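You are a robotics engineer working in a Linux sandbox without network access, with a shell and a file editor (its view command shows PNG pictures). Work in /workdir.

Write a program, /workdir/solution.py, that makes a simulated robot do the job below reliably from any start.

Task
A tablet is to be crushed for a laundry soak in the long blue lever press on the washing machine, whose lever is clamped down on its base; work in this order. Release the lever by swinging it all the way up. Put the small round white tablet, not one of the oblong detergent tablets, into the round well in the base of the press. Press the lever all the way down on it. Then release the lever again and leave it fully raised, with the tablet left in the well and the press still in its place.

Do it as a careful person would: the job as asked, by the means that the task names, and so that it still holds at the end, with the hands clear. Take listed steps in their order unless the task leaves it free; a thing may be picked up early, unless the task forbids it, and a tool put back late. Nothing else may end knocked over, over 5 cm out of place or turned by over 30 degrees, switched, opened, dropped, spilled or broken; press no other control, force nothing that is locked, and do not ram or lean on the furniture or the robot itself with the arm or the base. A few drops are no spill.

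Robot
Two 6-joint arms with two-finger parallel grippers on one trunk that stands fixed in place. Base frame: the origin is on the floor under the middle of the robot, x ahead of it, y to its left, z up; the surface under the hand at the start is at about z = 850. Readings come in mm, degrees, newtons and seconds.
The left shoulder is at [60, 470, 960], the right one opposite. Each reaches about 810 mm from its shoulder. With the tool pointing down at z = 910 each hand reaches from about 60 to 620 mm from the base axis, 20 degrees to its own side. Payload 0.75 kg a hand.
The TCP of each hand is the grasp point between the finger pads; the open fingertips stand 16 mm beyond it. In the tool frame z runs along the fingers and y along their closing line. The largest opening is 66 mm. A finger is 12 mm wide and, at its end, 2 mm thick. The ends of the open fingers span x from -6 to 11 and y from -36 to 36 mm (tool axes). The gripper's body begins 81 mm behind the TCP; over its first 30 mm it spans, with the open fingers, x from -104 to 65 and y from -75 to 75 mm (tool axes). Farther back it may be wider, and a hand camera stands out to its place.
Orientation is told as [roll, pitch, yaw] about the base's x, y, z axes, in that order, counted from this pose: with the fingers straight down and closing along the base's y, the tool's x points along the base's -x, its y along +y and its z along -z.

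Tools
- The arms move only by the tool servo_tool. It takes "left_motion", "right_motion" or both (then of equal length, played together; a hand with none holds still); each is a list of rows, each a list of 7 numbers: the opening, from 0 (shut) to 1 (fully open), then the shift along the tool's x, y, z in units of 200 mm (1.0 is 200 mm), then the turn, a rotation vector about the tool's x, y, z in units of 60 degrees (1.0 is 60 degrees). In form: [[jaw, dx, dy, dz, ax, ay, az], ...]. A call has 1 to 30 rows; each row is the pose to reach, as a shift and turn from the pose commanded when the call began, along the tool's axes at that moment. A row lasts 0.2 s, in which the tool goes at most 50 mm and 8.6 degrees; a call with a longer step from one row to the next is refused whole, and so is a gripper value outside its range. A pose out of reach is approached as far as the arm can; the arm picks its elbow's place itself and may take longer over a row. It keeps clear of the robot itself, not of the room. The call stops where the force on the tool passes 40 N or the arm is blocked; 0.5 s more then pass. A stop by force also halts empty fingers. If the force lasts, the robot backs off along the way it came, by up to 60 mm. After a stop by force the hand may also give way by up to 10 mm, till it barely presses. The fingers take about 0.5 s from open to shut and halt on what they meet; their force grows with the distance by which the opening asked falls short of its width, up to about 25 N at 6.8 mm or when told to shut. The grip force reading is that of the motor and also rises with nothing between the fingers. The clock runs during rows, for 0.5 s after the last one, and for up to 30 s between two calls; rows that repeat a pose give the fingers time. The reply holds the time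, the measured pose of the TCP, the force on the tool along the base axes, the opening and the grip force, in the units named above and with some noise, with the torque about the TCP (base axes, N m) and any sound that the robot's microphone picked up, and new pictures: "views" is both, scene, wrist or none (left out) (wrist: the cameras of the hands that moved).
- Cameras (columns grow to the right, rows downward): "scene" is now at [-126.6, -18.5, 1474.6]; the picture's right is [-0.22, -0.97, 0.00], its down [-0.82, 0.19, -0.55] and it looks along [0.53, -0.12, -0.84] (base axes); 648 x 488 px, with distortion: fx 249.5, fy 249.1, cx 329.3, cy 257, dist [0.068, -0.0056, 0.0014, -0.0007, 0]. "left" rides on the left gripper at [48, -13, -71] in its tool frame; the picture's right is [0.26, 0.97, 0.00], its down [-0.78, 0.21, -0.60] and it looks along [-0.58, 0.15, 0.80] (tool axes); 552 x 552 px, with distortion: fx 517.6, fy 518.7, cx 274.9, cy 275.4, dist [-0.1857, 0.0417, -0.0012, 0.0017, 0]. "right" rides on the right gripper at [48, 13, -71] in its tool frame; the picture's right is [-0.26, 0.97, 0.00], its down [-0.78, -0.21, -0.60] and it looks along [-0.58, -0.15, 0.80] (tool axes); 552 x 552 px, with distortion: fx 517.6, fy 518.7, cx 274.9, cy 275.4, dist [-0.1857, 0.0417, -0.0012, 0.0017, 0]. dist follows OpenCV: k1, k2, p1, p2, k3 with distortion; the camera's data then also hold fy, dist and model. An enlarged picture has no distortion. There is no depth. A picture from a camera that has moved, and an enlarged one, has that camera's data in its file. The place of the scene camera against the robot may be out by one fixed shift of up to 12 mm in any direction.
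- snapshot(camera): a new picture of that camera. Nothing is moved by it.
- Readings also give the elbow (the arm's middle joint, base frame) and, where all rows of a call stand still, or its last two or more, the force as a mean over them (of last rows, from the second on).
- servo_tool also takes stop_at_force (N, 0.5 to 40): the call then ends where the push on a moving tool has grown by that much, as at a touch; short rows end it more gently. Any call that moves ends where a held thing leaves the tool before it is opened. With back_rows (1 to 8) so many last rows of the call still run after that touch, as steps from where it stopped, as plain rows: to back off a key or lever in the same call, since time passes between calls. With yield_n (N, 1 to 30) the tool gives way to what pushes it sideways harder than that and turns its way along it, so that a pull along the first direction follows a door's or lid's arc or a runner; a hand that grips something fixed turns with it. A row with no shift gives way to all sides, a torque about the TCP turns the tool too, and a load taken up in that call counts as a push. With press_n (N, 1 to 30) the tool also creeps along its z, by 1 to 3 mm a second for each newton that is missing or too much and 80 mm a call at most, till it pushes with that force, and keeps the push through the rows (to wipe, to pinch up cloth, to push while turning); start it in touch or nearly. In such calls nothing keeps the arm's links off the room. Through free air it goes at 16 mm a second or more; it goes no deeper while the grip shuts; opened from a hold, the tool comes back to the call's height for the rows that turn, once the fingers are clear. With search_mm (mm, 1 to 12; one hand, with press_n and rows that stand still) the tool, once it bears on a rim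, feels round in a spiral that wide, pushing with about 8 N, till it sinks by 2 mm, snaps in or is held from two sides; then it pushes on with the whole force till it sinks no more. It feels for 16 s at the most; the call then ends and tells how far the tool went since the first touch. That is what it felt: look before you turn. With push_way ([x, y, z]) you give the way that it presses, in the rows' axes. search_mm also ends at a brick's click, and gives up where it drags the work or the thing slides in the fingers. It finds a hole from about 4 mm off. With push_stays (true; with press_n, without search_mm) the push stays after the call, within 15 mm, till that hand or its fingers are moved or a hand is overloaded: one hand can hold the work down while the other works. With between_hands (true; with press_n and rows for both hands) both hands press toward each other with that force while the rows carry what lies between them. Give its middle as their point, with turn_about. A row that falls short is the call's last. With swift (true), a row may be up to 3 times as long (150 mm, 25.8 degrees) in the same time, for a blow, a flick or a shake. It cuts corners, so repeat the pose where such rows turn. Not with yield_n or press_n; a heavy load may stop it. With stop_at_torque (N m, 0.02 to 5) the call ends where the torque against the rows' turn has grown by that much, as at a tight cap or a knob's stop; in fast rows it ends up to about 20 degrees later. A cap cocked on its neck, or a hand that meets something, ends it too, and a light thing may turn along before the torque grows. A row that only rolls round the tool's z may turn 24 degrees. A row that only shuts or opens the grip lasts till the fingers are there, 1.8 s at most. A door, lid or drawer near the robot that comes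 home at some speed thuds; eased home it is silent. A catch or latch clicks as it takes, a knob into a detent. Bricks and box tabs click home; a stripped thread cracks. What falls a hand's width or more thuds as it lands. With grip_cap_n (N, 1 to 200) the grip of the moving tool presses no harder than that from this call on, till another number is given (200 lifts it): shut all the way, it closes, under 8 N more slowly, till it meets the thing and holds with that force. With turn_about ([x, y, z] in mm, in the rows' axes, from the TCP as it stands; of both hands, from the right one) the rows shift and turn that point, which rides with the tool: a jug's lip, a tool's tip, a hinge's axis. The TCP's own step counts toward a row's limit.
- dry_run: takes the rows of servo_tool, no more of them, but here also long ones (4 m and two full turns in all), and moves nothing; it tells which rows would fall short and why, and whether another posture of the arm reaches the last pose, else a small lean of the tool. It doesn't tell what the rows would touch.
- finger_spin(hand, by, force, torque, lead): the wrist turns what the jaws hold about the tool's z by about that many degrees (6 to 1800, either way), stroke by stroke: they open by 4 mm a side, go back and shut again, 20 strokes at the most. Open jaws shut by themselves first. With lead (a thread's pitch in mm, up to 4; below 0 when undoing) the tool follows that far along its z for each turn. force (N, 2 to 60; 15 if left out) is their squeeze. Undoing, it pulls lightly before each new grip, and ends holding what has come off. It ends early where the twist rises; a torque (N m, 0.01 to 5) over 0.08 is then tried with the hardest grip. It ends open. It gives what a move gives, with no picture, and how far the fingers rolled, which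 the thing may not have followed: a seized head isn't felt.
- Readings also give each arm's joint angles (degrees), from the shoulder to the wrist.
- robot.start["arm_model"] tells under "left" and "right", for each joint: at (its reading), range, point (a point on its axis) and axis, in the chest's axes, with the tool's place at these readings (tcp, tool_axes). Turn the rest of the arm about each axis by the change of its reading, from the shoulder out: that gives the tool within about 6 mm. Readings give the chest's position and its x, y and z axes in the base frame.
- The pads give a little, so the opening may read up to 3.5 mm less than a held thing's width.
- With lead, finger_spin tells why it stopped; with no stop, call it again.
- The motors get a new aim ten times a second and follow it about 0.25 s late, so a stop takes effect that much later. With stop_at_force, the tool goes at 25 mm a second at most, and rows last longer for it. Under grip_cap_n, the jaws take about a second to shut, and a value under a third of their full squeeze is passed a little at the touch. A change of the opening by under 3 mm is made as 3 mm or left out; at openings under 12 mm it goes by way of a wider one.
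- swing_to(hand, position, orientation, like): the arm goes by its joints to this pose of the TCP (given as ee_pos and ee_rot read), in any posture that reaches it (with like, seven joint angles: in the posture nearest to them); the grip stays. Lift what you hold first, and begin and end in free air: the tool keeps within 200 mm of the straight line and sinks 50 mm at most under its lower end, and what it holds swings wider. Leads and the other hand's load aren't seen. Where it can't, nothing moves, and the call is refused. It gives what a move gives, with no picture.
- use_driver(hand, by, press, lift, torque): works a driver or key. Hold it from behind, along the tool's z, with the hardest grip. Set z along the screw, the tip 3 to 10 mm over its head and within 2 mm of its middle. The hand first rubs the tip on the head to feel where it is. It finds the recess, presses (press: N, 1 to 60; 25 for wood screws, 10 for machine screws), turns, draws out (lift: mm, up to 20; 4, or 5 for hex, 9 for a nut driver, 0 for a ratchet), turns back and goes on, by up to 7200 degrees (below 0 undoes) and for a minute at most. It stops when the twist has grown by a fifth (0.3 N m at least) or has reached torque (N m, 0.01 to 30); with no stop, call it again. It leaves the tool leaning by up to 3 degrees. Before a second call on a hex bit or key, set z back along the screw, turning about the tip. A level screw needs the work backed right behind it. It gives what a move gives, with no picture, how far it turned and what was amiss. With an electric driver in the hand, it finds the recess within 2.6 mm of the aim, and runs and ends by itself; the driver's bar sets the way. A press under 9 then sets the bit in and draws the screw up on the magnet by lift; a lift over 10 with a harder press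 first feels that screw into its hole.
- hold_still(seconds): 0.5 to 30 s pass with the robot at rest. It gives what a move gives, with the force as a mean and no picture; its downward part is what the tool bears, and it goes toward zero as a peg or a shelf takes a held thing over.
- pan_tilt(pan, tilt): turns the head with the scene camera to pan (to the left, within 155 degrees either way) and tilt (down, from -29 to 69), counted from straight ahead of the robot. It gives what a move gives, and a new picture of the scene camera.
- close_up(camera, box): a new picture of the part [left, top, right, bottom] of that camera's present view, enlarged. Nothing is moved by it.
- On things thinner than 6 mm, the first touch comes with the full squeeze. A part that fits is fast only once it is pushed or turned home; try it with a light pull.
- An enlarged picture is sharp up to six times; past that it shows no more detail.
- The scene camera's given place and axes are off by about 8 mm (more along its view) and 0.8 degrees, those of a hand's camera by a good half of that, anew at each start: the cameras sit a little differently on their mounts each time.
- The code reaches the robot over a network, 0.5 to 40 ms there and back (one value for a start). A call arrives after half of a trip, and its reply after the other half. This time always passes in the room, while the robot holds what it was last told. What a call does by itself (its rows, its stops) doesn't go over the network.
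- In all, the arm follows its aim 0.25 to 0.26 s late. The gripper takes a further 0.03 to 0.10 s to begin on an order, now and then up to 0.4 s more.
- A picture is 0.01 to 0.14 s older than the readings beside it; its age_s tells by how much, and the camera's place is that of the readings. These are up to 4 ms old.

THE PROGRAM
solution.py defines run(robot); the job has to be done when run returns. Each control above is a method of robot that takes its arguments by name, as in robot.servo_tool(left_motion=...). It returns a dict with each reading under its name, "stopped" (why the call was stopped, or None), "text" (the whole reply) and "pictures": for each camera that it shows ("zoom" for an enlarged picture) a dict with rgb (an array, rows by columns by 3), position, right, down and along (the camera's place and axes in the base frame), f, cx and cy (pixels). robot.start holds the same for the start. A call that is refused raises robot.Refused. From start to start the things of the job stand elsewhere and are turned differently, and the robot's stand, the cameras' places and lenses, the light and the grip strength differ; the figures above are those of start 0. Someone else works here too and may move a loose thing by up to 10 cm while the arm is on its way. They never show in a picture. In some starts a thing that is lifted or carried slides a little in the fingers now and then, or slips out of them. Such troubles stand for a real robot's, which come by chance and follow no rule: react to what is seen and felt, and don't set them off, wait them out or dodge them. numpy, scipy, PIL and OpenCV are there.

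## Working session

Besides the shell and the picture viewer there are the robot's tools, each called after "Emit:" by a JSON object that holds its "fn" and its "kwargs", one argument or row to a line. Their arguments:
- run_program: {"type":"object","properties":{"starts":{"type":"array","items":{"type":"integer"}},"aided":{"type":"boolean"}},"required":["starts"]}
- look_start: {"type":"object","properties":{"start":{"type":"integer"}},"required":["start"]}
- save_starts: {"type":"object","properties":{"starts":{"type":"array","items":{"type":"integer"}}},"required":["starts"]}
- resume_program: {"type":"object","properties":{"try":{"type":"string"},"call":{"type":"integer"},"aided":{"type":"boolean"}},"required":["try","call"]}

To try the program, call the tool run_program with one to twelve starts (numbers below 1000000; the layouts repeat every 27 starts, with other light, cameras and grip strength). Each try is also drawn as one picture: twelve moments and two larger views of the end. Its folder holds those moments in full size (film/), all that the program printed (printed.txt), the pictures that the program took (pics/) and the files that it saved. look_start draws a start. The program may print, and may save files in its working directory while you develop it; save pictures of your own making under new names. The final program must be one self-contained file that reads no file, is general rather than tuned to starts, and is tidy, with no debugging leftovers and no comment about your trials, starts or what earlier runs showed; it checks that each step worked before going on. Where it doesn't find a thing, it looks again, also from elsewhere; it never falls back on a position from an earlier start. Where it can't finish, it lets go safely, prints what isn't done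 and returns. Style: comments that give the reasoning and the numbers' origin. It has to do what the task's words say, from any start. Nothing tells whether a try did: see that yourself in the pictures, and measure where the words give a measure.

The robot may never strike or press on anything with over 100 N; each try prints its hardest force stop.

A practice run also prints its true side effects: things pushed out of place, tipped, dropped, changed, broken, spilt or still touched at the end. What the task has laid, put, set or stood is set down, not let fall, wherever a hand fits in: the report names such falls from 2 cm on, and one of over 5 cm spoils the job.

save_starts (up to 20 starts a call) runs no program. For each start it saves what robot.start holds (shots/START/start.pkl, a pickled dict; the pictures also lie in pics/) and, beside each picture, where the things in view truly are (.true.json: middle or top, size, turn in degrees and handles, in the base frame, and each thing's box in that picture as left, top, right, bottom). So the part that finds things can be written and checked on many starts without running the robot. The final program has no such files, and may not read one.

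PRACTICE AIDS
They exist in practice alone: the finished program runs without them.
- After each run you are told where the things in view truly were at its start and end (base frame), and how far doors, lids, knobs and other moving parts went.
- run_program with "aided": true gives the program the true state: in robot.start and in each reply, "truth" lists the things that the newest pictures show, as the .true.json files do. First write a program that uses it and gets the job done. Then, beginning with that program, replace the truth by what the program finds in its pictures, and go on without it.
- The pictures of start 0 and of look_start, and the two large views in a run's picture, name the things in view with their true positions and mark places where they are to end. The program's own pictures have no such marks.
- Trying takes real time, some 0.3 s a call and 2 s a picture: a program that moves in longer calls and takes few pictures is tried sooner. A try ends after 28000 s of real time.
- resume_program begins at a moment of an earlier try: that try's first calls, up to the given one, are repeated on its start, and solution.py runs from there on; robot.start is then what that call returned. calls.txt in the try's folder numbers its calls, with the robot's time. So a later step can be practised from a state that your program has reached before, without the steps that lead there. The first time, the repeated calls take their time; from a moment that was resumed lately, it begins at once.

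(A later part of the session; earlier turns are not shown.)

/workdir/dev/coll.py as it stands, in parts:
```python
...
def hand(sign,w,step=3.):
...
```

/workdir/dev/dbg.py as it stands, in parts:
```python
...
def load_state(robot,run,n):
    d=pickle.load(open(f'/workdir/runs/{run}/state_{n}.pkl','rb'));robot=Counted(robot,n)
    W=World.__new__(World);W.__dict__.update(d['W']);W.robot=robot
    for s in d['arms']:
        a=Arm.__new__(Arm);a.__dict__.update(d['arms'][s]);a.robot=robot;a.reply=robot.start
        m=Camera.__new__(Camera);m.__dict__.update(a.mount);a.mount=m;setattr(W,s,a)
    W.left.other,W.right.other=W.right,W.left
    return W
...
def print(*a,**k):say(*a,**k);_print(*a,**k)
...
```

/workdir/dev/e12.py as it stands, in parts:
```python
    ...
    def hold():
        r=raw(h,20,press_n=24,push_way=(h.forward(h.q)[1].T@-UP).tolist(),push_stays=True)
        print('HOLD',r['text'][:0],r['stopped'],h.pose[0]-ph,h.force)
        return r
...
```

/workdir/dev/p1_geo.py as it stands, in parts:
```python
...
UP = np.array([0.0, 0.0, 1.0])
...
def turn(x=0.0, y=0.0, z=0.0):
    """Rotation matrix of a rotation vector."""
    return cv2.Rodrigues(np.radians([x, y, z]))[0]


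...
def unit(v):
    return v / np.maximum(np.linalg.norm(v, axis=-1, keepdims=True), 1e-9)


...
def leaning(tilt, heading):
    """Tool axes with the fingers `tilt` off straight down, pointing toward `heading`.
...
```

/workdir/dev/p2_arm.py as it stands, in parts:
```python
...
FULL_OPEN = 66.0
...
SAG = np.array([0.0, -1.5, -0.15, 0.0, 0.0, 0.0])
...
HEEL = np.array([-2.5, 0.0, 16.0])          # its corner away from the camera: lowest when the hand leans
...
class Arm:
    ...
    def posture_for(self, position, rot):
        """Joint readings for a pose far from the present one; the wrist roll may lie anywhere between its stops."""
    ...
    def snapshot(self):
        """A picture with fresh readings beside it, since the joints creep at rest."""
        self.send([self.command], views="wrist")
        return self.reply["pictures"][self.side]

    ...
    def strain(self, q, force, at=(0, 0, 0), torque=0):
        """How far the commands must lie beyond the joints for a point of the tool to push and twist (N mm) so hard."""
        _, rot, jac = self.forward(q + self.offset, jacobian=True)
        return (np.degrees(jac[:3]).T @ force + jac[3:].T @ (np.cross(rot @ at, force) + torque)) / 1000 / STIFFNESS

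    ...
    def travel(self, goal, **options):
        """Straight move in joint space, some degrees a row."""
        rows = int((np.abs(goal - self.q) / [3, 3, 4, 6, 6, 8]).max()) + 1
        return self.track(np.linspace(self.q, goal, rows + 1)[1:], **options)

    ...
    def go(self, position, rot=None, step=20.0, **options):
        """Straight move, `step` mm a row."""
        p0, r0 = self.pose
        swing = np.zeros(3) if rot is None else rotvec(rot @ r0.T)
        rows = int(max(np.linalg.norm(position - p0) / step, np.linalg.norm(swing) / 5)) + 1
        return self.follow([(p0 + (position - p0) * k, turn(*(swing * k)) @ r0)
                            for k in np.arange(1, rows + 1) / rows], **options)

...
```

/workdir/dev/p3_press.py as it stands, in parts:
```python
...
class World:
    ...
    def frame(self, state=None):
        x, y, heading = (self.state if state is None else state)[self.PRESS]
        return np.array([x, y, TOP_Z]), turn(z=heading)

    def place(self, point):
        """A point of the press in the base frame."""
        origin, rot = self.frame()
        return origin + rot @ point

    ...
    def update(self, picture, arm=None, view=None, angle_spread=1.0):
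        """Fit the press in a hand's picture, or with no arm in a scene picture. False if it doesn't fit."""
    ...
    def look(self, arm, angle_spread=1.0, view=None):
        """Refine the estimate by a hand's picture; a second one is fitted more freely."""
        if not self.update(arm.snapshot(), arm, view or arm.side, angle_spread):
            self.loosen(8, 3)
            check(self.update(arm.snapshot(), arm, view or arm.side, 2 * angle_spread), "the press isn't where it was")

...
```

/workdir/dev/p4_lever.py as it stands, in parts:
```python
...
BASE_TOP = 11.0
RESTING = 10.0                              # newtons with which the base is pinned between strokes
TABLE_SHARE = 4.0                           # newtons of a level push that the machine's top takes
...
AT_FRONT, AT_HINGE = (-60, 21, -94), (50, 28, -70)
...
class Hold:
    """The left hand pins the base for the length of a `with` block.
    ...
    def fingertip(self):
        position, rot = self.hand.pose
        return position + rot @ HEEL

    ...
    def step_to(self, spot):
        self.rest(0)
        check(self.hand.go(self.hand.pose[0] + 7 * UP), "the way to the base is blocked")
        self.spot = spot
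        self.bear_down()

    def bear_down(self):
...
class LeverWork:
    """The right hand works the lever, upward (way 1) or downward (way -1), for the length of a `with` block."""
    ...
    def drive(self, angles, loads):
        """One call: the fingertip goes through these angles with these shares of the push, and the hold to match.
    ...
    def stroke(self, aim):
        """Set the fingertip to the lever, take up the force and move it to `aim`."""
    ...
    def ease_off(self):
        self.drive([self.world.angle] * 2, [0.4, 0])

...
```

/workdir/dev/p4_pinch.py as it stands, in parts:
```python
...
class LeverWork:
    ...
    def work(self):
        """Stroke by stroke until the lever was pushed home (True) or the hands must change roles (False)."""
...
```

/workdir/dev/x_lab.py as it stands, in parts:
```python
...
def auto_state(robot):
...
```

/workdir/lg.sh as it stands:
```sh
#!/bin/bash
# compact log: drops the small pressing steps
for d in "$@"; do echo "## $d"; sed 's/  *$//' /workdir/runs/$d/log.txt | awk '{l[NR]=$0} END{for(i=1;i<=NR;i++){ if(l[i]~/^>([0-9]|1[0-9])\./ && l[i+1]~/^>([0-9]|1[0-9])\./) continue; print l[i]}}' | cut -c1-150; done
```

Emit:
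{"fn": "run_program", "kwargs": {
  "starts": [53,52,48,51,41,44],
  "aided": true
}}

```text
start 53: the program ran to its end; ended at 373 s after 324 calls; force stops 3, the hardest at 47 N; side effects: pill crusher was pushed out of place; picture: runs/147_start53/film.png
truly, at the start (base frame, mm): crusher lever middle [437.0, 53.0, 885.0], turned to 0.0 degrees (shut -100.0, open 0.0); tablet middle [430.0, -67.0, 879.0], turned 90.0 degrees; pill crusher top [470.0, 53.0, 863.0], turned -90.0 degrees; button middle [450.0, 153.0, 852.0], turned 90.0 degrees; pill crusher middle [440.0, 53.0, 872.0], turned -90.0 degrees; sponge middle [500.0, -280.0, 866.0]; cleaning cloth middle [468.0, 402.0, 853.0], its own corners [[579.0, 288.0, 854.0], [584.0, 505.0, 853.0], [364.0, 512.0, 854.0], [359.0, 294.0, 853.0]], 100% lying open; washing machine soap drawer middle [390.0, 116.0, 770.0], slid to 0.0 (shut 0.0, open 200.0); tumble dryer start button middle [287.0, 305.0, 760.0], slid to -0.0 (shut 0.0, open 2.0); dosing cup middle [600.0, 193.0, 880.0], turned 90.0 degrees; gall soap bar middle [430.0, -67.0, 863.0], turned 90.0 degrees; washing machine start button middle [307.0, -325.0, 760.0], slid to -0.0 (shut 0.0, open 2.0); bottle cap middle [700.0, 73.0, 1063.0], turned -90.0 degrees; tumble dryer power button middle [287.0, 410.0, 760.0], slid to -0.0 (shut 0.0, open 2.0)
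truly, at the end (base frame, mm): crusher lever middle [323.0, 42.0, 968.0], turned to -82.7 degrees (shut -100.0, open 0.0); tablet middle [330.0, 73.0, 869.0], turned 0.0 degrees; pill crusher top [327.0, 81.0, 863.0], turned 175.0 degrees; sponge middle [500.0, -280.0, 866.0]; cleaning cloth middle [468.0, 402.0, 853.0], its own corners [[579.0, 288.0, 854.0], [584.0, 505.0, 853.0], [364.0, 512.0, 854.0], [359.0, 294.0, 853.0]], 100% lying open; button middle [450.0, 153.0, 852.0], turned 90.0 degrees; dosing cup middle [600.0, 193.0, 880.0], turned 90.0 degrees; bottle cap middle [700.0, 73.0, 1063.0], turned -90.0 degrees; pill crusher middle [329.0, 111.0, 872.0], turned 175.0 degrees; gall soap bar middle [433.0, -70.0, 863.0], turned 91.0 degrees; spray bottle trigger middle [807.0, -211.0, 1075.0], turned to -0.0 degrees (shut 0.0, open 20.0); laundry liquid bottle middle [700.0, 73.0, 959.0], turned -90.0 degrees; tumble dryer start button middle [287.0, 305.0, 760.0], slid to -0.0 (shut 0.0, open 2.0); washing machine power button middle [307.0, -220.0, 760.0], slid to -0.0 (shut 0.0, open 2.0); detergent tablet middle [699.0, -177.0, 861.0], turned 102.0 degrees; washing machine soap drawer middle [390.0, 116.0, 770.0], slid to 0.0 (shut 0.0, open 200.0)
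truly, parts that move: crusher lever turns from -100 (shut) to 0 (open) degrees: 0 at the start, -99.4 to 0 on the way, -82.7 at the end; washing machine soap drawer slides from 0 (shut) to 200 (open) mm: 0 at the start, 0 to 0 on the way, 0 at the end; tumble dryer start button slides from 0 (shut) to 2 (open) mm: -0 at the start, -0 to -0 on the way, -0 at the end; washing machine start button slides from 0 (shut) to 2 (open) mm: -0 at the start, -0 to -0 on the way, -0 at the end; tumble dryer power button slides from 0 (shut) to 2 (open) mm: -0 at the start, -0 to -0 on the way, -0 at the end; spray bottle trigger turns from 0 (shut) to 20 (open) degrees: -0 at the start, -0 to -0 on the way, -0 at the end; washing machine power button slides from 0 (shut) to 2 (open) mm: -0 at the start, -0 to -0 on the way, -0 at the end; washing machine program dial turns from 0 (shut) to 315 (open) degrees: -0 at the start, -0 to -0 on the way, -0 at the end
the press isn't where it was; looking again
Stopped, as the press isn't to be seen. Not done: press the lever all the way down on it; release the lever again.

start 52: the program ran to its end; ended at 597 s after 515 calls; force stops 0; side effects: pill crusher was pushed out of place; picture: runs/147_start52/film.png
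truly, at the start (base frame, mm): crusher lever middle [437.0, 53.0, 885.0], turned to 0.0 degrees (shut -100.0, open 0.0); tablet middle [430.0, -67.0, 879.0], turned 90.0 degrees; pill crusher top [470.0, 53.0, 863.0], turned -90.0 degrees; gall soap bar middle [430.0, -67.0, 863.0], turned 90.0 degrees; pill crusher middle [440.0, 53.0, 872.0], turned -90.0 degrees; button middle [450.0, 153.0, 852.0], turned 90.0 degrees; washing machine program dial middle [299.0, -65.0, 776.0], turned to -0.0 degrees (shut 0.0, open 315.0); washing machine soap drawer middle [390.0, 116.0, 770.0], slid to 0.0 (shut 0.0, open 200.0); sponge middle [500.0, -280.0, 866.0]; washing machine power button middle [307.0, -220.0, 760.0], slid to -0.0 (shut 0.0, open 2.0); tumble dryer start button middle [287.0, 305.0, 760.0], slid to -0.0 (shut 0.0, open 2.0); dosing cup middle [600.0, 193.0, 880.0], turned 90.0 degrees; bottle cap middle [700.0, 73.0, 1063.0], turned -90.0 degrees
truly, at the end (base frame, mm): crusher lever middle [636.0, 0.0, 968.0], turned to -84.9 degrees (shut -100.0, open 0.0); pill crusher top [594.0, 8.0, 863.0], turned -102.0 degrees; sponge middle [500.0, -280.0, 866.0]; cleaning cloth middle [468.0, 402.0, 853.0], its own corners [[579.0, 288.0, 854.0], [584.0, 505.0, 853.0], [364.0, 512.0, 854.0], [359.0, 294.0, 853.0]], 100% lying open; button middle [450.0, 153.0, 852.0], turned 90.0 degrees; dosing cup middle [600.0, 193.0, 880.0], turned 90.0 degrees; bottle cap middle [700.0, 73.0, 1063.0], turned -90.0 degrees; gall soap bar middle [432.0, -65.0, 863.0], turned 90.0 degrees; spray bottle trigger middle [807.0, -211.0, 1075.0], turned to -0.0 degrees (shut 0.0, open 20.0); washing machine start button middle [307.0, -325.0, 760.0], slid to -0.0 (shut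 0.0, open 2.0); laundry liquid bottle middle [700.0, 73.0, 959.0], turned -90.0 degrees; washing machine power button middle [307.0, -220.0, 760.0], slid to -0.0 (shut 0.0, open 2.0); tumble dryer start button middle [287.0, 305.0, 760.0], slid to -0.0 (shut 0.0, open 2.0); detergent tablet middle [699.0, -177.0, 861.0], turned 102.0 degrees; washing machine soap drawer middle [390.0, 116.0, 770.0], slid to 0.0 (shut 0.0, open 200.0); tumble dryer power button middle [287.0, 410.0, 760.0], slid to -0.0 (shut 0.0, open 2.0)
truly, parts that move: crusher lever turns from -100 (shut) to 0 (open) degrees: 0 at the start, -100 to 0 on the way, -84.9 at the end; washing machine program dial turns from 0 (shut) to 315 (open) degrees: -0 at the start, -0 to -0 on the way, -0 at the end; washing machine soap drawer slides from 0 (shut) to 200 (open) mm: 0 at the start, 0 to 0 on the way, 0 at the end; washing machine power button slides from 0 (shut) to 2 (open) mm: -0 at the start, -0 to -0 on the way, -0 at the end; tumble dryer start button slides from 0 (shut) to 2 (open) mm: -0 at the start, -0 to -0 on the way, -0 at the end; tumble dryer power button slides from 0 (shut) to 2 (open) mm: -0 at the start, -0 to -0 on the way, -0 at the end; washing machine start button slides from 0 (shut) to 2 (open) mm: -0 at the start, -0 to -0 on the way, -0 at the end; spray bottle trigger turns from 0 (shut) to 20 (open) degrees: -0 at the start, -0 to -0 on the way, -0 at the end
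the hold on the base gave way; looking again
the press isn't where it was; looking again
the press isn't where it was; looking again
the press isn't where it was; looking again
the press isn't where it was; looking again
the press isn't where it was; looking again
Stopped, as the press isn't where it was. Not done: release the lever again.

start 48: the program ran to its end; ended at 370 s after 263 calls; force stops 0; side effects: pill crusher was pushed out of place; picture: runs/147_start48/film.png
truly, at the start (base frame, mm): crusher lever middle [398.0, 50.0, 885.0], turned to 0.0 degrees (shut -100.0, open 0.0); tablet middle [391.0, -70.0, 879.0], turned 90.0 degrees; pill crusher top [431.0, 50.0, 863.0], turned -90.0 degrees; gall soap bar middle [391.0, -70.0, 863.0], turned 90.0 degrees; button middle [411.0, 150.0, 852.0], turned 90.0 degrees; pill crusher middle [401.0, 50.0, 872.0], turned -90.0 degrees; dosing cup middle [561.0, 190.0, 880.0], turned 90.0 degrees; washing machine program dial middle [299.0, -15.0, 776.0], turned to -0.0 degrees (shut 0.0, open 315.0); sponge middle [500.0, -230.0, 866.0]; bottle cap middle [661.0, 70.0, 1063.0], turned -90.0 degrees; washing machine soap drawer middle [390.0, 166.0, 770.0], slid to 0.0 (shut 0.0, open 200.0); washing machine power button middle [307.0, -170.0, 760.0], slid to -0.0 (shut 0.0, open 2.0); tumble dryer start button middle [287.0, 355.0, 760.0], slid to -0.0 (shut 0.0, open 2.0); washing machine start button middle [307.0, -275.0, 760.0], slid to -0.0 (shut 0.0, open 2.0); cleaning cloth middle [468.0, 452.0, 853.0], its own corners [[579.0, 338.0, 854.0], [584.0, 555.0, 853.0], [364.0, 562.0, 854.0], [359.0, 344.0, 853.0]], 100% lying open; laundry liquid bottle middle [661.0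, 70.0, 959.0], turned -90.0 degrees
truly, at the end (base frame, mm): crusher lever middle [592.0, 10.0, 968.0], turned to -97.0 degrees (shut -100.0, open 0.0); tablet middle [391.0, -70.0, 879.0], turned 90.0 degrees; pill crusher top [536.0, 29.0, 863.0], turned -109.0 degrees; sponge middle [500.0, -230.0, 866.0]; dosing cup middle [561.0, 190.0, 880.0], turned 90.0 degrees; bottle cap middle [661.0, 70.0, 1063.0], turned -90.0 degrees; button middle [411.0, 150.0, 852.0], turned 90.0 degrees; cleaning cloth middle [468.0, 452.0, 853.0], its own corners [[579.0, 338.0, 854.0], [584.0, 555.0, 853.0], [364.0, 562.0, 854.0], [359.0, 344.0, 853.0]], 100% lying open; spray bottle trigger middle [768.0, -213.0, 1075.0], turned to -0.0 degrees (shut 0.0, open 20.0); gall soap bar middle [391.0, -70.0, 863.0], turned 90.0 degrees; laundry liquid bottle middle [661.0, 70.0, 959.0], turned -90.0 degrees; detergent tablet middle [660.0, -180.0, 861.0], turned 102.0 degrees; spray bottle middle [761.0, -250.0, 985.0], turned -100.0 degrees; pill crusher middle [507.0, 38.0, 872.0], turned -109.0 degrees; washing machine start button middle [307.0, -275.0, 760.0], slid to -0.0 (shut 0.0, open 2.0); washing machine soap drawer middle [390.0, 166.0, 770.0], slid to 0.0 (shut 0.0, open 200.0)
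truly, parts that move: crusher lever turns from -100 (shut) to 0 (open) degrees: 0 at the start, -97.3 to 0 on the way, -97 at the end; washing machine program dial turns from 0 (shut) to 315 (open) degrees: -0 at the start, -0 to -0 on the way, -0 at the end; washing machine soap drawer slides from 0 (shut) to 200 (open) mm: 0 at the start, 0 to 0 on the way, 0 at the end; washing machine power button slides from 0 (shut) to 2 (open) mm: -0 at the start, -0 to -0 on the way, -0 at the end; tumble dryer start button slides from 0 (shut) to 2 (open) mm: -0 at the start, -0 to -0 on the way, -0 at the end; washing machine start button slides from 0 (shut) to 2 (open) mm: -0 at the start, -0 to -0 on the way, -0 at the end; spray bottle trigger turns from 0 (shut) to 20 (open) degrees: -0 at the start, -0 to -0 on the way, -0 at the end; tumble dryer power button slides from 0 (shut) to 2 (open) mm: -0 at the start, -0 to -0 on the way, -0 at the end
the hold on the base gave way; looking again
the hold on the base gave way; looking again
the press isn't where it was; looking again
the press isn't where it was; looking again
the press isn't where it was; looking again
the press isn't where it was; looking again
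Stopped, as the press isn't where it was. Not done: release the lever; put the tablet into the well; press the lever all the way down on it; release the lever again.

start 51: the program ran to its end; ended at 440 s after 416 calls; force stops 0; side effects: none; picture: runs/147_start51/film.png
truly, at the start (base frame, mm): crusher lever middle [380.0, 0.0, 885.0], turned to 0.0 degrees (shut -100.0, open 0.0); tablet middle [373.0, -120.0, 879.0], turned 90.0 degrees; pill crusher top [413.0, 0.0, 863.0], turned -90.0 degrees; gall soap bar middle [373.0, -120.0, 863.0], turned 90.0 degrees; button middle [393.0, 100.0, 852.0], turned 90.0 degrees; pill crusher middle [383.0, 0.0, 872.0], turned -90.0 degrees; washing machine program dial middle [299.0, -65.0, 776.0], turned to -0.0 degrees (shut 0.0, open 315.0); dosing cup middle [543.0, 140.0, 880.0], turned 90.0 degrees; bottle cap middle [643.0, 20.0, 1063.0], turned -90.0 degrees; washing machine soap drawer middle [390.0, 116.0, 770.0], slid to 0.0 (shut 0.0, open 200.0); sponge middle [500.0, -280.0, 866.0]; washing machine power button middle [307.0, -220.0, 760.0], slid to -0.0 (shut 0.0, open 2.0); laundry liquid bottle middle [643.0, 20.0, 959.0], turned -90.0 degrees; tumble dryer start button middle [287.0, 305.0, 760.0], slid to -0.0 (shut 0.0, open 2.0)
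truly, at the end (base frame, mm): crusher lever middle [478.0, -10.0, 968.0], turned to -100.0 degrees (shut -100.0, open 0.0); tablet middle [-24700.0, 40800.0, -99997.0], turned 94.0 degrees; pill crusher top [414.0, -5.0, 863.0], turned -94.0 degrees; sponge middle [500.0, -280.0, 866.0]; cleaning cloth middle [468.0, 402.0, 853.0], its own corners [[579.0, 288.0, 854.0], [584.0, 505.0, 853.0], [364.0, 512.0, 854.0], [359.0, 294.0, 853.0]], 100% lying open; spray bottle trigger middle [750.0, -263.0, 1075.0], turned to -0.0 degrees (shut 0.0, open 20.0); dosing cup middle [543.0, 140.0, 880.0], turned 90.0 degrees; gall soap bar middle [375.0, -119.0, 863.0], turned 90.0 degrees; bottle cap middle [643.0, 20.0, 1063.0], turned -90.0 degrees; button middle [393.0, 100.0, 852.0], turned 90.0 degrees; detergent tablet middle [642.0, -230.0, 861.0], turned 102.0 degrees; spray bottle middle [743.0, -300.0, 985.0], turned -100.0 degrees; detergent tablet middle [642.0, -170.0, 861.0], turned 108.0 degrees; tablet tub middle [663.0, -200.0, 872.0], turned 90.0 degrees; detergent tablet middle [684.0, -230.0, 861.0], turned 90.0 degrees; washing machine start button middle [307.0, -325.0, 760.0], slid to -0.0 (shut 0.0, open 2.0)
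truly, parts that move: crusher lever turns from -100 (shut) to 0 (open) degrees: 0 at the start, -100 to 0 on the way, -100 at the end; washing machine program dial turns from 0 (shut) to 315 (open) degrees: -0 at the start, -0 to -0 on the way, -0 at the end; washing machine soap drawer slides from 0 (shut) to 200 (open) mm: 0 at the start, 0 to 0 on the way, 0 at the end; washing machine power button slides from 0 (shut) to 2 (open) mm: -0 at the start, -0 to -0 on the way, -0 at the end; tumble dryer start button slides from 0 (shut) to 2 (open) mm: -0 at the start, -0 to -0 on the way, -0 at the end; tumble dryer power button slides from 0 (shut) to 2 (open) mm: -0 at the start, -0 to -0 on the way, -0 at the end; washing machine start button slides from 0 (shut) to 2 (open) mm: -0 at the start, -0 to -0 on the way, -0 at the end; spray bottle trigger turns from 0 (shut) to 20 (open) degrees: -0 at the start, -0 to -0 on the way, -0 at the end
Done: the tablet lies crushed in the well, and the lever is fully raised.

start 41: the program ran to its end; ended at 419 s after 405 calls; force stops 0; side effects: none; picture: runs/147_start41/film.png
truly, at the start (base frame, mm): crusher lever middle [437.0, -25.0, 885.0], turned to 0.0 degrees (shut -100.0, open 0.0); tablet middle [430.0, -145.0, 879.0], turned 90.0 degrees; pill crusher top [470.0, -25.0, 863.0], turned -90.0 degrees; gall soap bar middle [430.0, -145.0, 863.0], turned 90.0 degrees; button middle [450.0, 75.0, 852.0], turned 90.0 degrees; sponge middle [500.0, -280.0, 866.0]; pill crusher middle [440.0, -25.0, 872.0], turned -90.0 degrees; washing machine power button middle [307.0, -220.0, 760.0], slid to -0.0 (shut 0.0, open 2.0); washing machine program dial middle [299.0, -65.0, 776.0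], turned to -0.0 degrees (shut 0.0, open 315.0); washing machine soap drawer middle [390.0, 116.0, 770.0], slid to 0.0 (shut 0.0, open 200.0); washing machine start button middle [307.0, -325.0, 760.0], slid to -0.0 (shut 0.0, open 2.0); dosing cup middle [600.0, 115.0, 880.0], turned 90.0 degrees; tumble dryer start button middle [287.0, 305.0, 760.0], slid to -0.0 (shut 0.0, open 2.0)
truly, at the end (base frame, mm): crusher lever middle [536.0, -33.0, 968.0], turned to -100.0 degrees (shut -100.0, open 0.0); tablet middle [-24700.0, 40800.0, -99997.0], turned 96.0 degrees; pill crusher top [473.0, -29.0, 863.0], turned -94.0 degrees; sponge middle [500.0, -280.0, 866.0]; cleaning cloth middle [468.0, 402.0, 853.0], its own corners [[579.0, 288.0, 854.0], [584.0, 505.0, 853.0], [364.0, 512.0, 854.0], [359.0, 294.0, 853.0]], 100% lying open; gall soap bar middle [431.0, -144.0, 863.0], turned 90.0 degrees; button middle [450.0, 75.0, 852.0], turned 90.0 degrees; dosing cup middle [600.0, 115.0, 880.0], turned 90.0 degrees; spray bottle trigger middle [807.0, -288.0, 1075.0], turned to -0.0 degrees (shut 0.0, open 20.0); pill crusher middle [443.0, -27.0, 872.0], turned -94.0 degrees; detergent tablet middle [699.0, -255.0, 861.0], turned 102.0 degrees; bottle cap middle [700.0, -5.0, 1063.0], turned -90.0 degrees; washing machine start button middle [307.0, -325.0, 760.0], slid to -0.0 (shut 0.0, open 2.0); detergent tablet middle [699.0, -195.0, 861.0], turned 108.0 degrees; washing machine power button middle [307.0, -220.0, 760.0], slid to -0.0 (shut 0.0, open 2.0); tablet tub middle [720.0, -225.0, 872.0], turned 90.0 degrees
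truly, parts that move: crusher lever turns from -100 (shut) to 0 (open) degrees: 0 at the start, -100 to 0 on the way, -100 at the end; washing machine power button slides from 0 (shut) to 2 (open) mm: -0 at the start, -0 to -0 on the way, -0 at the end; washing machine program dial turns from 0 (shut) to 315 (open) degrees: -0 at the start, -0 to -0 on the way, -0 at the end; washing machine soap drawer slides from 0 (shut) to 200 (open) mm: 0 at the start, 0 to 0 on the way, 0 at the end; washing machine start button slides from 0 (shut) to 2 (open) mm: -0 at the start, -0 to -0 on the way, -0 at the end; tumble dryer start button slides from 0 (shut) to 2 (open) mm: -0 at the start, -0 to -0 on the way, -0 at the end; tumble dryer power button slides from 0 (shut) to 2 (open) mm: -0 at the start, -0 to -0 on the way, -0 at the end; spray bottle trigger turns from 0 (shut) to 20 (open) degrees: -0 at the start, -0 to -0 on the way, -0 at the end
Done: the tablet lies crushed in the well, and the lever is fully raised.

start 44: the program ran to its end; ended at 576 s after 562 calls; force stops 0; side effects: tablet broken; picture: runs/147_start44/film.png
truly, at the start (base frame, mm): crusher lever middle [397.0, -50.0, 885.0], turned to 0.0 degrees (shut -100.0, open 0.0); tablet middle [390.0, -170.0, 879.0], turned 90.0 degrees; pill crusher top [430.0, -50.0, 863.0], turned -90.0 degrees; gall soap bar middle [390.0, -170.0, 863.0], turned 90.0 degrees; pill crusher middle [400.0, -50.0, 872.0], turned -90.0 degrees; cleaning cloth middle [468.0, 352.0, 853.0], its own corners [[579.0, 238.0, 854.0], [584.0, 455.0, 853.0], [364.0, 462.0, 854.0], [359.0, 244.0, 853.0]], 100% lying open; face cloth middle [438.0, 632.0, 853.0], its own corners [[537.0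, 528.0, 853.0], [543.0, 725.0, 853.0], [344.0, 732.0, 853.0], [338.0, 535.0, 853.0]], 100% lying open; tumble dryer program dial middle [279.0, 515.0, 776.0], turned to -0.0 degrees (shut 0.0, open 315.0); washing machine program dial middle [299.0, -115.0, 776.0], turned to -0.0 degrees (shut 0.0, open 315.0); sponge middle [500.0, -330.0, 866.0]; button middle [410.0, 50.0, 852.0], turned 90.0 degrees; bottle cap middle [660.0, -30.0, 1063.0], turned -90.0 degrees; washing machine power button middle [307.0, -270.0, 760.0], slid to -0.0 (shut 0.0, open 2.0); washing machine start button middle [307.0, -375.0, 760.0], slid to -0.0 (shut 0.0, open 2.0); laundry liquid bottle middle [660.0, -30.0, 959.0], turned -90.0 degrees
truly, at the end (base frame, mm): crusher lever middle [497.0, -58.0, 968.0], turned to -100.0 degrees (shut -100.0, open 0.0); tablet middle [-10700.0, 58750.0, -59997.0], turned 99.0 degrees; pill crusher top [434.0, -54.0, 863.0], turned -94.0 degrees; sponge middle [500.0, -330.0, 866.0]; cleaning cloth middle [468.0, 352.0, 853.0], its own corners [[579.0, 238.0, 854.0], [584.0, 455.0, 853.0], [364.0, 462.0, 854.0], [359.0, 244.0, 853.0]], 100% lying open; gall soap bar middle [391.0, -169.0, 863.0], turned 90.0 degrees; spray bottle trigger middle [766.0, -313.0, 1075.0], turned to -0.0 degrees (shut 0.0, open 20.0); bottle cap middle [660.0, -30.0, 1063.0], turned -90.0 degrees; dosing cup middle [560.0, 90.0, 880.0], turned 90.0 degrees; detergent tablet middle [659.0, -280.0, 861.0], turned 102.0 degrees; pill crusher middle [404.0, -52.0, 872.0], turned -94.0 degrees; button middle [410.0, 50.0, 852.0], turned 90.0 degrees; detergent tablet middle [659.0, -220.0, 861.0], turned 108.0 degrees; tablet tub middle [680.0, -250.0, 872.0], turned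 90.0 degrees; spray bottle middle [759.0, -350.0, 985.0], turned -100.0 degrees; detergent tablet middle [701.0, -280.0, 861.0], turned 90.0 degrees
truly, parts that move: crusher lever turns from -100 (shut) to 0 (open) degrees: 0 at the start, -100 to 0 on the way, -100 at the end; tumble dryer program dial turns from 0 (shut) to 315 (open) degrees: -0 at the start, -0 to -0 on the way, -0 at the end; washing machine program dial turns from 0 (shut) to 315 (open) degrees: -0 at the start, -0 to -0 on the way, -0 at the end; washing machine power button slides from 0 (shut) to 2 (open) mm: -0 at the start, -0 to -0 on the way, -0 at the end; washing machine start button slides from 0 (shut) to 2 (open) mm: -0 at the start, -0 to -0 on the way, -0 at the end; spray bottle trigger turns from 0 (shut) to 20 (open) degrees: -0 at the start, -0 to -0 on the way, -0 at the end; washing machine soap drawer slides from 0 (shut) to 200 (open) mm: 0 at the start, 0 to 0 on the way, 0 at the end; tumble dryer power button slides from 0 (shut) to 2 (open) mm: -0 at the start, -0 to -0 on the way, -0 at the end
Stopped, as the tablet hasn't crumbled, and more force would splinter it. Not done: press the lever all the way down on it.
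```

```bash
cd /workdir; c(){ sed -E 's/ felt / /; s/\[ +/[/; s/  +/ /g' | cut -c1-90; }; ./lg.sh 147_start48 | head -52 | c; ./lg.sh 147_start53 | sed -n '1,200p' | grep -v -E '^(sight|approach|close|down|grip|carry)' | tail -48 | c
```

```text
## 147_start48
side view 0.1 [398.1 55. ] 0.6 L0.0 P401,50/0
[14] pin [-59.5 21.7 11.8]
>19.0 18.93 f3234 H[0. -0.4 -0. ] F22,28 L-18.5 P401,49/0
>25.3 24.69 f3247 H[-0.2 -0.2 0.2] F21,26 L-24.4 P401,49/1
>31.7 31.30 f3368 H[0.2 0. -0. ] F24,27 L-31.2 P401,49/1
>38.0 37.75 f3437 H[0.1 0.1 -0. ] F23,27 L-37.7 P401,49/1
>42.5 41.82 f3485 H[0.5 0.5 -0.3] F24,26 L-41.9 P402,50/0
>47.2 46.55 f3612 H[0.5 0.1 0.2] F24,24 L-46.2 P404,52/2
>52.0 53.15 f3744 H[-1.6 -1.1 0. ] F26,28 L-50.9 P410,51/5
pin [-63.6 -18.7 11.8]
>59.1 57.61 f3528 H[0.4 -0. 0.1] F23,28 L-54.9 P412,50/6
>65.1 65.53 f3811 H[-1.6 -0.8 0.1] F24,29 L-61.3 P416,47/5
>71.0 70.00 f3726 H[-0.9 -0.5 0. ] F24,30 L-64.8 P417,47/4
>77.0 75.73 f3921 H[-1.8 -0.6 0. ] F28,29 L-69.7 P418,47/4
>82.5 85.09 f4159 H[-4.6 -2.2 -0.1] F21,28 L-76.4 P420,47/4
>89.4 90.00 f3681 H[-2.5 -1.1 0.2] F22,28 L-79.8 P423,47/4
>96.2 110.24 f3562 H[-9. 0.9 -11.9] F3,28 L-80.6 P506,24/-3
the hold on the base gave way; looking again
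side view 81.0 [106.3 -25.9] -2.2 L-80.6 P506,24/-3
pin [-59.4 20.9 9.6]
drag [-106.3 25.8] [-107.8 26.1 0.9] L-80.6 P400,51/-2
pin [-64.2 -18.3 10.1]
>92.0 88.85 f3562 H[0.9 0.7 0.1] F25,33 L-85.5 P414,56/-1
>97.5 95.84 f4147 H[-4.7 -1.9 -0.2] F30,32 L-90.6 P415,56/0
>103.0 100.42 f4147 H[-3.5 -2. 0.2] F27,29 L-93.9 P416,56/0
side view 95.5 [12.7 4.9] -1.5 L-94.3 P421,52/-2
drag [-12.7 -4.9] [-14.3 -3.1 0.1] L-94.5 P407,49/-2
>103.0 111.29 f4147 H[-21.3 -0.8 -17.6] F12,2 L-97.3 P436,52/-7/T2
the hold on the base gave way; looking again
 17s BAD q0.43 z6 a-9.4 [508.7 43.7 -18.4]
side view -18.6 [103.9 -9.9] -18.2 L-97.0 P507,38/-19
 19l BAD q0.40 z1 a0.0 [504.2 44.5 -18.2]
 20l BAD q0.40 z0 a0.0 [504.2 44.5 -18.2]
the press isn't where it was; looking again
 21S q0.60 z6 a-0.0 [508.7 43.7 -18.5]
 22s BAD q0.41 z6 a-10.0 [508.7 43.7 -18.5]
 23s q0.61 z4 a-18.7 [504.9 44.7 -18.3]
side view -18.7 [104.7 -9.7] -18.3 L-97.0 P507,38/-19
 24l BAD q0.40 z1 a0.0 [504.9 44.7 -18.3]
 25l BAD q0.40 z0 a0.0 [504.9 44.7 -18.3]
the press isn't where it was; looking again
 27s BAD q0.41 z6 a-9.8 [508.7 43.8 -18.5]
 28s q0.64 z4 a-18.7 [505.4 44.1 -18.5]
side view -18.7 [105.3 -10.3] -18.5 L-97.0 P507,38/-19
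 29l BAD q0.41 z0 a0.0 [505.4 44.1 -18.5]
 30l BAD q0.41 z0 a0.0 [505.4 44.1 -18.5]
the press isn't where it was; looking again
 31S q0.60 z3 a-0.0 [508.7 43.8 -18.5]
 32s BAD q0.41 z6 a-9.9 [508.7 43.8 -18.5]
 33s q0.61 z4 a-18.8 [505.4 44.2 -18.5]
side view -18.8 [105.4 -10.2] -18.5 L-97.0 P507,38/-19
>41.7 41.94 f4078 H[-0.4 -1.7 0.7] F27,26 L-41.7 P441,48/3
>46.9 46.38 f4034 H[-0.6 -0.8 0.1] F25,30 L-46.1 P440,48/3
>52.0 51.26 f4122 H[-0.8 -0.6 0.1] F27,31 L-50.9 P440,47/4
pin [-63.8 -21.5 17.1]
>57.7 56.36 f4261 H[0.5 0. 0.2] F26,30 L-56.3 P441,42/6
>64.1 64.08 f4512 H[-3.8 -1.6 -0.2] F27,32 L-63.1 P441,41/6
>70.6 67.82 f4522 H[-0.7 -0.5 0.3] F32,31 L-66.7 P441,40/6
>77.0 73.82 f4700 H[-0.5 -0.4 -0. ] F28,32 L-72.5 P441,40/7
>79.7 81.80 f4700 H[-3.2 -1.7 -0. ] F21,33 L-78.5 P444,37/5
>85.5 86.17 f4296 H[-2. -1.2 0. ] F24,31 L-81.8 P445,37/5
>91.3 90.17 f4168 H[-0.3 -0.2 -0.1] F27,32 L-85.6 P446,37/5
>97.2 95.31 f4386 H[-0.1 -0.2 0. ] F24,32 L-90.8 P446,37/5
>103.0 100.29 f4386 H[-0.2 -0.2 -0.2] F25,32 L-96.0 P446,37/5
side view 96.9 [6.1 -14.1] 6.0 L-96.1 P447,37/5
drag [-6.1 14.1] [-5.8 16.4 -0.1] L-96.2 P442,47/1
>103.0 98.63 f4386 H[2.4 1.4 -0.3] F33,33 L-97.2 P452,55/3
side view 98.2 [11.1 1.2] 2.1 L-97.4 P453,52/1
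drag [-11.1 -1.2] [-12.1 0.1 0.1] L-97.6 P441,52/1
>103.0 101.32 f4386 H[-0.9 -0.8 -0.1] F24,32 L-98.9 P451,59/3
side view 99.9 [10. 4.4] 2.0 L-99.1 P452,55/1
drag [-10. -4.4] [-11. -3.9 -0.2] L-99.1 P441,52/2
[145] seek 0.78 [-0.3 -123.5 16. ]
seat 0.67 [31.5 1.5 19. ] T[473.0, 55.0, 869.0]/0 L-99.1 P442,54/1
[181] pin [51.2 27.6 11.9]
stopped in row 5 (left hand): the force on the tool passed its limit at 40
>91.0 96.23 f4386 H[1.3 1.1 0.8] F2,1 L-93.1 P433,82/-27
>90.2 83.30 f4386 H[7.2 6.7 1.9] F14,36 L-91.4 P442,92/-29/T2
>84.1 83.39 f3093 H[-5. -3.8 -2.1] F19,31 L-91.2 P438,92/-33
>78.1 80.74 f2956 H[-7.3 -7.4 -0.2] F17,33 L-89.8 P430,89/-38
stopped in row 3 (left hand): the force on the tool passed its limit at 47
>72.0 76.91 f3460 H[-3.8 -4.9 3.2] F2,1 L-88.0 P424,85/-44
>70.4 73.12 f3460 H[-4.9 -4.4 0.7] F32,33 L-86.0 P419,89/-54/T1
stopped in row 2 (left hand): the force on the tool passed its limit at 46
>63.9 71.01 f3968 H[-0.5 -1.7 3.8] F2,4 L-85.0 P414,87/-58
>64.4 48.35 f3968 H[1.5 0.8 -0.2] F5,28 L-83.5 P374,101/-65
>57.8 48.09 f1500 H[-0.5 -0.5 0. ] F7,29 L-83.5 P373,100/-66
>51.2 42.67 f1500 H[-0. -0. 0.] F10,30 L-83.5 P367,97/-70
>44.6 36.36 f1500 H[0. 0.1 -0.1] F5,31 L-83.4 P360,94/-73
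>38.0 29.41 f1500 H[0. 0. -0.] F8,30 L-83.0 P353,92/-78
>25.2 22.70 f1500 H[0.1 0.1 -0.1] F9,31 L-83.0 P345,88/-83
>21.0 18.50 f1500 H[0. -0.1 -0.1] F7,32 L-83.0 P342,87/-85
>12.5 12.52 f1500 H[0. -0. 0.] F7,29 L-83.0 P333,84/-88
free 1.21 1500 T[338.0, 48.0, 869.0]/0
>0.5 0.36 f1500 H[0. 0.1 -0.1] F14,28 L-82.5 P328,109/266
 20s BAD q0.21 z12 a-3.6 [430.6 37.8 2.4]
 21s BAD q0.31 z11 a-14.7 [430.6 37.8 2.4]
the press isn't where it was; looking again
Stopped, as the press isn't to be seen. Not done: press the lever all the way down on it; 
```

```bash
cd /workdir/dev; ls ../runs/138_start48/state_* ../runs/138_start52/state_*; cat h55.py | cut -c1-200 | head -20; cat > e85.py <<'E'
V=dict(P=30,wrist=1.0,share=.65)
def pressing(self,newtons,against=np.zeros(3)):
    level=against*[1,1,0];boost=V['wrist'] if newtons>RESTING else 1
    back=-unit(level)*np.clip(np.linalg.norm(level)-TABLE_SHARE,0,V['share']*newtons)
    down,back=(self.hand.strain(self.pinned,force,HEEL) for force in(-newtons*UP,back))
    return self.pinned+SAG+down*[1,1,1,boost,boost,boost]+back*[1,1,0,1,1,1]
Hold.pressing=pressing
def px(W):
    T=W.robot.snapshot(camera='scene')['truth'];p=[t for t in T if t['name']=='pill crusher' and 'centre' in t][0]
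    return np.array(p['centre'],float),p['tilt']
def run(robot):
    W=load_state(robot,*auto_state(robot));R,L=W.right,W.left
    for spot,v in (((-64,-19,-83),(30,1,.65)),((-64,-19,-83),(30,1.35,.8)),((-45,-19,-83),(30,1,.65)),((-45,-19,-83),(30,1.35,.8)),((-30,-19,-83),(30,1.35,.8)),((-45,-19,-83),(30,1.7,.8))):
        V.update(zip(('P','wrist','share'),v));W.friction=12*177;o=''
        with Hold(W,AT_FRONT) as hold, LeverWork(hold,1) as work:
            hold.step_to(spot);W.pinning=V['P'];W.angle=100
            work.stroke(100);p0,_=px(W);t0=hold.fingertip()
            for F in range(14,31,2):
                W.friction=F*177;W.pinning=V['P'];ok=work.drive([100]*2,[1,1]);p,t=px(W);d=hold.fingertip()-t0
                o+=f' {F}:{(p-p0)[0]:.0f}/{d[0]:.1f},{d[2]:.1f}{"T"+str(t) if t else ""} L{np.linalg.norm(L.force):.0f}'
                if not ok:o+=' STOP';break
                if (p-p0)[0]-d[0]>6 or t>2:break
            work.ease_off()
        print(spot,v,o)
E
./mk.sh p1_geo.py p2_arm.py p3_press.py p4_lever.py p5_tablet.py p6_main.py dbg.py h55.py x_pulse.py x_lab.py x_up.py e85.py
```

```text
../runs/138_start48/state_126.pkl
../runs/138_start48/state_14.pkl
../runs/138_start48/state_322.pkl
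../runs/138_start48/state_438.pkl
../runs/138_start48/state_88.pkl
../runs/138_start52/state_137.pkl
../runs/138_start52/state_14.pkl
../runs/138_start52/state_178.pkl
../runs/138_start52/state_325.pkl
../runs/138_start52/state_473.pkl

def tabs(robot):
    for c in ('right','left','scene'):
        o=robot.snapshot(camera=c)
        s=[(t['centre'],t['tilt']) for t in o['truth'] if t['name']=='tablet']
        if s:return s[0],[(t['centre'][:2],t['yaw']+90) if 'yaw' in t else t['now'] for t in o['truth'] if t['name'] in('pill crusher','crusher lever') and 'centre' in t]
    return None,None
def watch(robot,tag,secs):
    for s in secs:
        t=robot.hold_still(seconds=s)['time'];r=tabs(robot)
        if r[0] and r[0][0][2]<0:print(tag,t,'GONE',r[1]);return True
    print(tag,t,r)
def mv(robot,side,d,n,jaw):
    R=from_rpy(robot.hold_still(seconds=.5)[side+'_ee_rot'])
    return robot.servo_tool(**{side+'_motion':[[jaw,*(np.array(d)*k/n@R/200),0,0,0] for k in range(1,n+1)]})
```

Emit:
{"fn": "resume_program", "kwargs": {
  "try": "138_start48",
  "call": 88,
  "aided": true
}}

```text
start 48: the program ran to its end; ended at 495 s after 364 calls; force stops 1, the hardest at 40 N; side effects: none; picture: runs/148_start48/film.png
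truly, at the start (base frame, mm): crusher lever middle [398.0, 50.0, 885.0], turned to 0.0 degrees (shut -100.0, open 0.0); tablet middle [391.0, -70.0, 879.0], turned 90.0 degrees; pill crusher top [431.0, 50.0, 863.0], turned -90.0 degrees; gall soap bar middle [391.0, -70.0, 863.0], turned 90.0 degrees; button middle [411.0, 150.0, 852.0], turned 90.0 degrees; pill crusher middle [401.0, 50.0, 872.0], turned -90.0 degrees; dosing cup middle [561.0, 190.0, 880.0], turned 90.0 degrees; washing machine program dial middle [299.0, -15.0, 776.0], turned to -0.0 degrees (shut 0.0, open 315.0); sponge middle [500.0, -230.0, 866.0]; bottle cap middle [661.0, 70.0, 1063.0], turned -90.0 degrees; washing machine soap drawer middle [390.0, 166.0, 770.0], slid to 0.0 (shut 0.0, open 200.0); washing machine power button middle [307.0, -170.0, 760.0], slid to -0.0 (shut 0.0, open 2.0); tumble dryer start button middle [287.0, 355.0, 760.0], slid to -0.0 (shut 0.0, open 2.0); washing machine start button middle [307.0, -275.0, 760.0], slid to -0.0 (shut 0.0, open 2.0); cleaning cloth middle [468.0, 452.0, 853.0], its own corners [[579.0, 338.0, 854.0], [584.0, 555.0, 853.0], [364.0, 562.0, 854.0], [359.0, 344.0, 853.0]], 100% lying open; laundry liquid bottle middle [661.0, 70.0, 959.0], turned -90.0 degrees
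truly, at the end (base frame, mm): crusher lever middle [494.0, 36.0, 968.0], turned to -100.0 degrees (shut -100.0, open 0.0); tablet middle [391.0, -70.0, 879.0], turned 90.0 degrees; pill crusher top [431.0, 45.0, 863.0], turned -98.0 degrees; button middle [411.0, 150.0, 852.0], turned 90.0 degrees; gall soap bar middle [391.0, -70.0, 863.0], turned 90.0 degrees; pill crusher middle [402.0, 49.0, 872.0], turned -98.0 degrees; washing machine soap drawer middle [390.0, 166.0, 770.0], slid to 0.0 (shut 0.0, open 200.0); dosing cup middle [561.0, 190.0, 880.0], turned 90.0 degrees; tumble dryer start button middle [287.0, 355.0, 760.0], slid to -0.0 (shut 0.0, open 2.0); sponge middle [500.0, -230.0, 866.0]; cleaning cloth middle [468.0, 452.0, 853.0], its own corners [[579.0, 338.0, 854.0], [584.0, 555.0, 853.0], [364.0, 562.0, 854.0], [359.0, 344.0, 853.0]], 100% lying open; washing machine power button middle [307.0, -170.0, 760.0], slid to -0.0 (shut 0.0, open 2.0); washing machine program dial middle [299.0, -15.0, 776.0], turned to -0.0 degrees (shut 0.0, open 315.0); washing machine start button middle [307.0, -275.0, 760.0], slid to -0.0 (shut 0.0, open 2.0); laundry liquid bottle middle [661.0, 70.0, 959.0], turned -90.0 degrees; bottle cap middle [661.0, 70.0, 1063.0], turned -90.0 degrees
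truly, parts that move: crusher lever turns from -100 (shut) to 0 (open) degrees: 0 at the start, -100 to 0 on the way, -100 at the end; washing machine program dial turns from 0 (shut) to 315 (open) degrees: -0 at the start, -0 to -0 on the way, -0 at the end; washing machine soap drawer slides from 0 (shut) to 200 (open) mm: 0 at the start, 0 to 0 on the way, 0 at the end; washing machine power button slides from 0 (shut) to 2 (open) mm: -0 at the start, -0 to -0 on the way, -0 at the end; tumble dryer start button slides from 0 (shut) to 2 (open) mm: -0 at the start, -0 to -0 on the way, -0 at the end; washing machine start button slides from 0 (shut) to 2 (open) mm: -0 at the start, -0 to -0 on the way, -0 at the end; tumble dryer power button slides from 0 (shut) to 2 (open) mm: -0 at the start, -0 to -0 on the way, -0 at the end; washer tap turns from 0 (shut) to 90 (open) degrees: 90 at the start, 90 to 90 on the way, 90 at the end
(-64, -19, -83) (30, 1, 0.65)  14:0/0.1,-0.0 L25 16:0/0.1,-0.0 L27 18:1/-0.9,-0.1 L28 20:2/-1.8,0.1 L29 22:2/-3.3,0.2 L31 24:3/-6.5,0.4 L32
(-64, -19, -83) (30, 1.35, 0.8)  14:0/0.1,0.0 L32 16:1/0.3,0.0 L28 18:1/-0.1,0.1 L30 20:2/-1.4,-0.0 L30 22:2/-5.1,0.1 L34
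(-45, -19, -83) (30, 1, 0.65)  14:0/0.1,0.1 L26 16:0/0.1,0.1 L27 18:0/0.1,0.2 L30 20:0/-1.4,0.2 L29 22:1/-3.6,0.3 L31 24:2/-7.7,0.6 L33
(-45, -19, -83) (30, 1.35, 0.8)  14:0/-0.0,0.0 L27 16:0/-0.0,0.0 L28 18:0/-0.2,0.0 L30 20:0/-0.5,0.2 L28 22:1/-4.0,0.3 L33 24:2/-8.1,0.3 L29
(-30, -19, -83) (30, 1.35, 0.8)  14:0/0.0,-0.1 L31 16:0/0.1,-0.1 L30 18:0/0.1,-0.0 L29 20:0/-1.7,0.1 L30 22:0/-2.7,0.3 L34 24:0/-7.3,0.3 L34
(-45, -19, -83) (30, 1.7, 0.8)  14:1/0.4,-0.0 L32 16:1/0.5,-0.1 L28 18:1/0.4,-0.0 L34 20:1/0.4,0.0 L34 22:1/-2.3,-0.0 L29 24:1/-6.4,0.2 L35
```

```bash
cd /workdir/dev; grep -n -A6 'def leaning' p1_geo.py; cat > e86.py <<'E'
V=dict(P=30,roll=5,share=.9,tip=HEEL,tilt=43)
def pressing(self,newtons,against=np.zeros(3)):
    level=against*[1,1,0]
    back=-unit(level)*np.clip(np.linalg.norm(level)-TABLE_SHARE,0,V['share']*newtons)
    down,back=(self.hand.strain(self.pinned,force,V['tip']) for force in(-newtons*UP,back))
    return self.pinned+SAG+down+back*[1,1,0,1,1,1]
def pose(self,back=0.0,up=0.0):
    x,y,heading=self.spot
    rot=self.world.frame()[1]@turn(y=-V['roll'])@leaning(V['tilt'],heading)
    V['tip']=HEEL+[0,33*np.sign(rot[0,1]),0]
    return self.world.place([x,y,BASE_TOP+up])-rot@(V['tip']+[0,0,back]),rot
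def fingertip(self):
    p,r=self.hand.pose;return p+r@V['tip']
def pin(self):
    world,hand=self.world,self.hand
    position,rot=self.pose(back=80)
    self.way_out=[position,position+[0,80,60]];hand.opening=FULL_OPEN
    hand.travel(hand.posture_for(self.way_out[-1],rot))
    for back in (80,42):
        hand.go(*self.pose(back));world.look(hand)
    world.left_astray,self.pinned=None,hand.q
    self.bear_down()
Hold.pressing=pressing;Hold.pose=pose;Hold.fingertip=fingertip;Hold.pin=pin
def px(W):
    T=W.robot.snapshot(camera='scene')['truth'];p=[t for t in T if t['name']=='pill crusher' and 'centre' in t][0]
    return np.array(p['centre'],float),p['tilt']
def run(robot):
    W=load_state(robot,*auto_state(robot));R,L=W.right,W.left
    for spot,v in (((-50,-19,-92),(30,5,43)),((-50,-19,-92),(20,5,43)),((-50,-19,-92),(20,5,30))):
        V.update(zip(('P','roll','tilt'),v));W.friction=12*177;o='';V['share']=1.3
        with Hold(W,spot) as hold, LeverWork(hold,1) as work:
            W.pinning=V['P'];W.angle=100
            work.stroke(100);p0,_=px(W);t0=hold.fingertip()
            for F in range(14,29,2):
                W.friction=F*177;W.pinning=V['P'];ok=work.drive([100]*2,[1,1]);p,t=px(W);d=hold.fingertip()-t0
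                o+=f' {F}:{(p-p0)[0]:.0f}/{d[0]:.1f},{d[2]:.1f}{"T"+str(t) if t else ""} L{np.linalg.norm(L.force):.0f} r{np.degrees(np.arcsin(abs(L.pose[1][2,1]))):.0f}'
                if not ok:o+=' STOP';break
                if (p-p0)[0]-d[0]>6 or t>2:break
            work.ease_off()
            W.look(L)
        print(spot,v,o)
E
./mk.sh p1_geo.py p2_arm.py p3_press.py p4_lever.py p5_tablet.py p6_main.py dbg.py h55.py x_pulse.py x_lab.py x_up.py e86.py
```

```text
53:def leaning(tilt, heading):
54-    """Tool axes with the fingers `tilt` off straight down, pointing toward `heading`.
55-
56-    The jaws close level and the camera is on the upper side, from where it
57-    looks down past the fingertips at the work.
58-    """
59-    return turn(z=heading) @ turn(y=-tilt) @ TOOL_DOWN @ turn(z=180)
```

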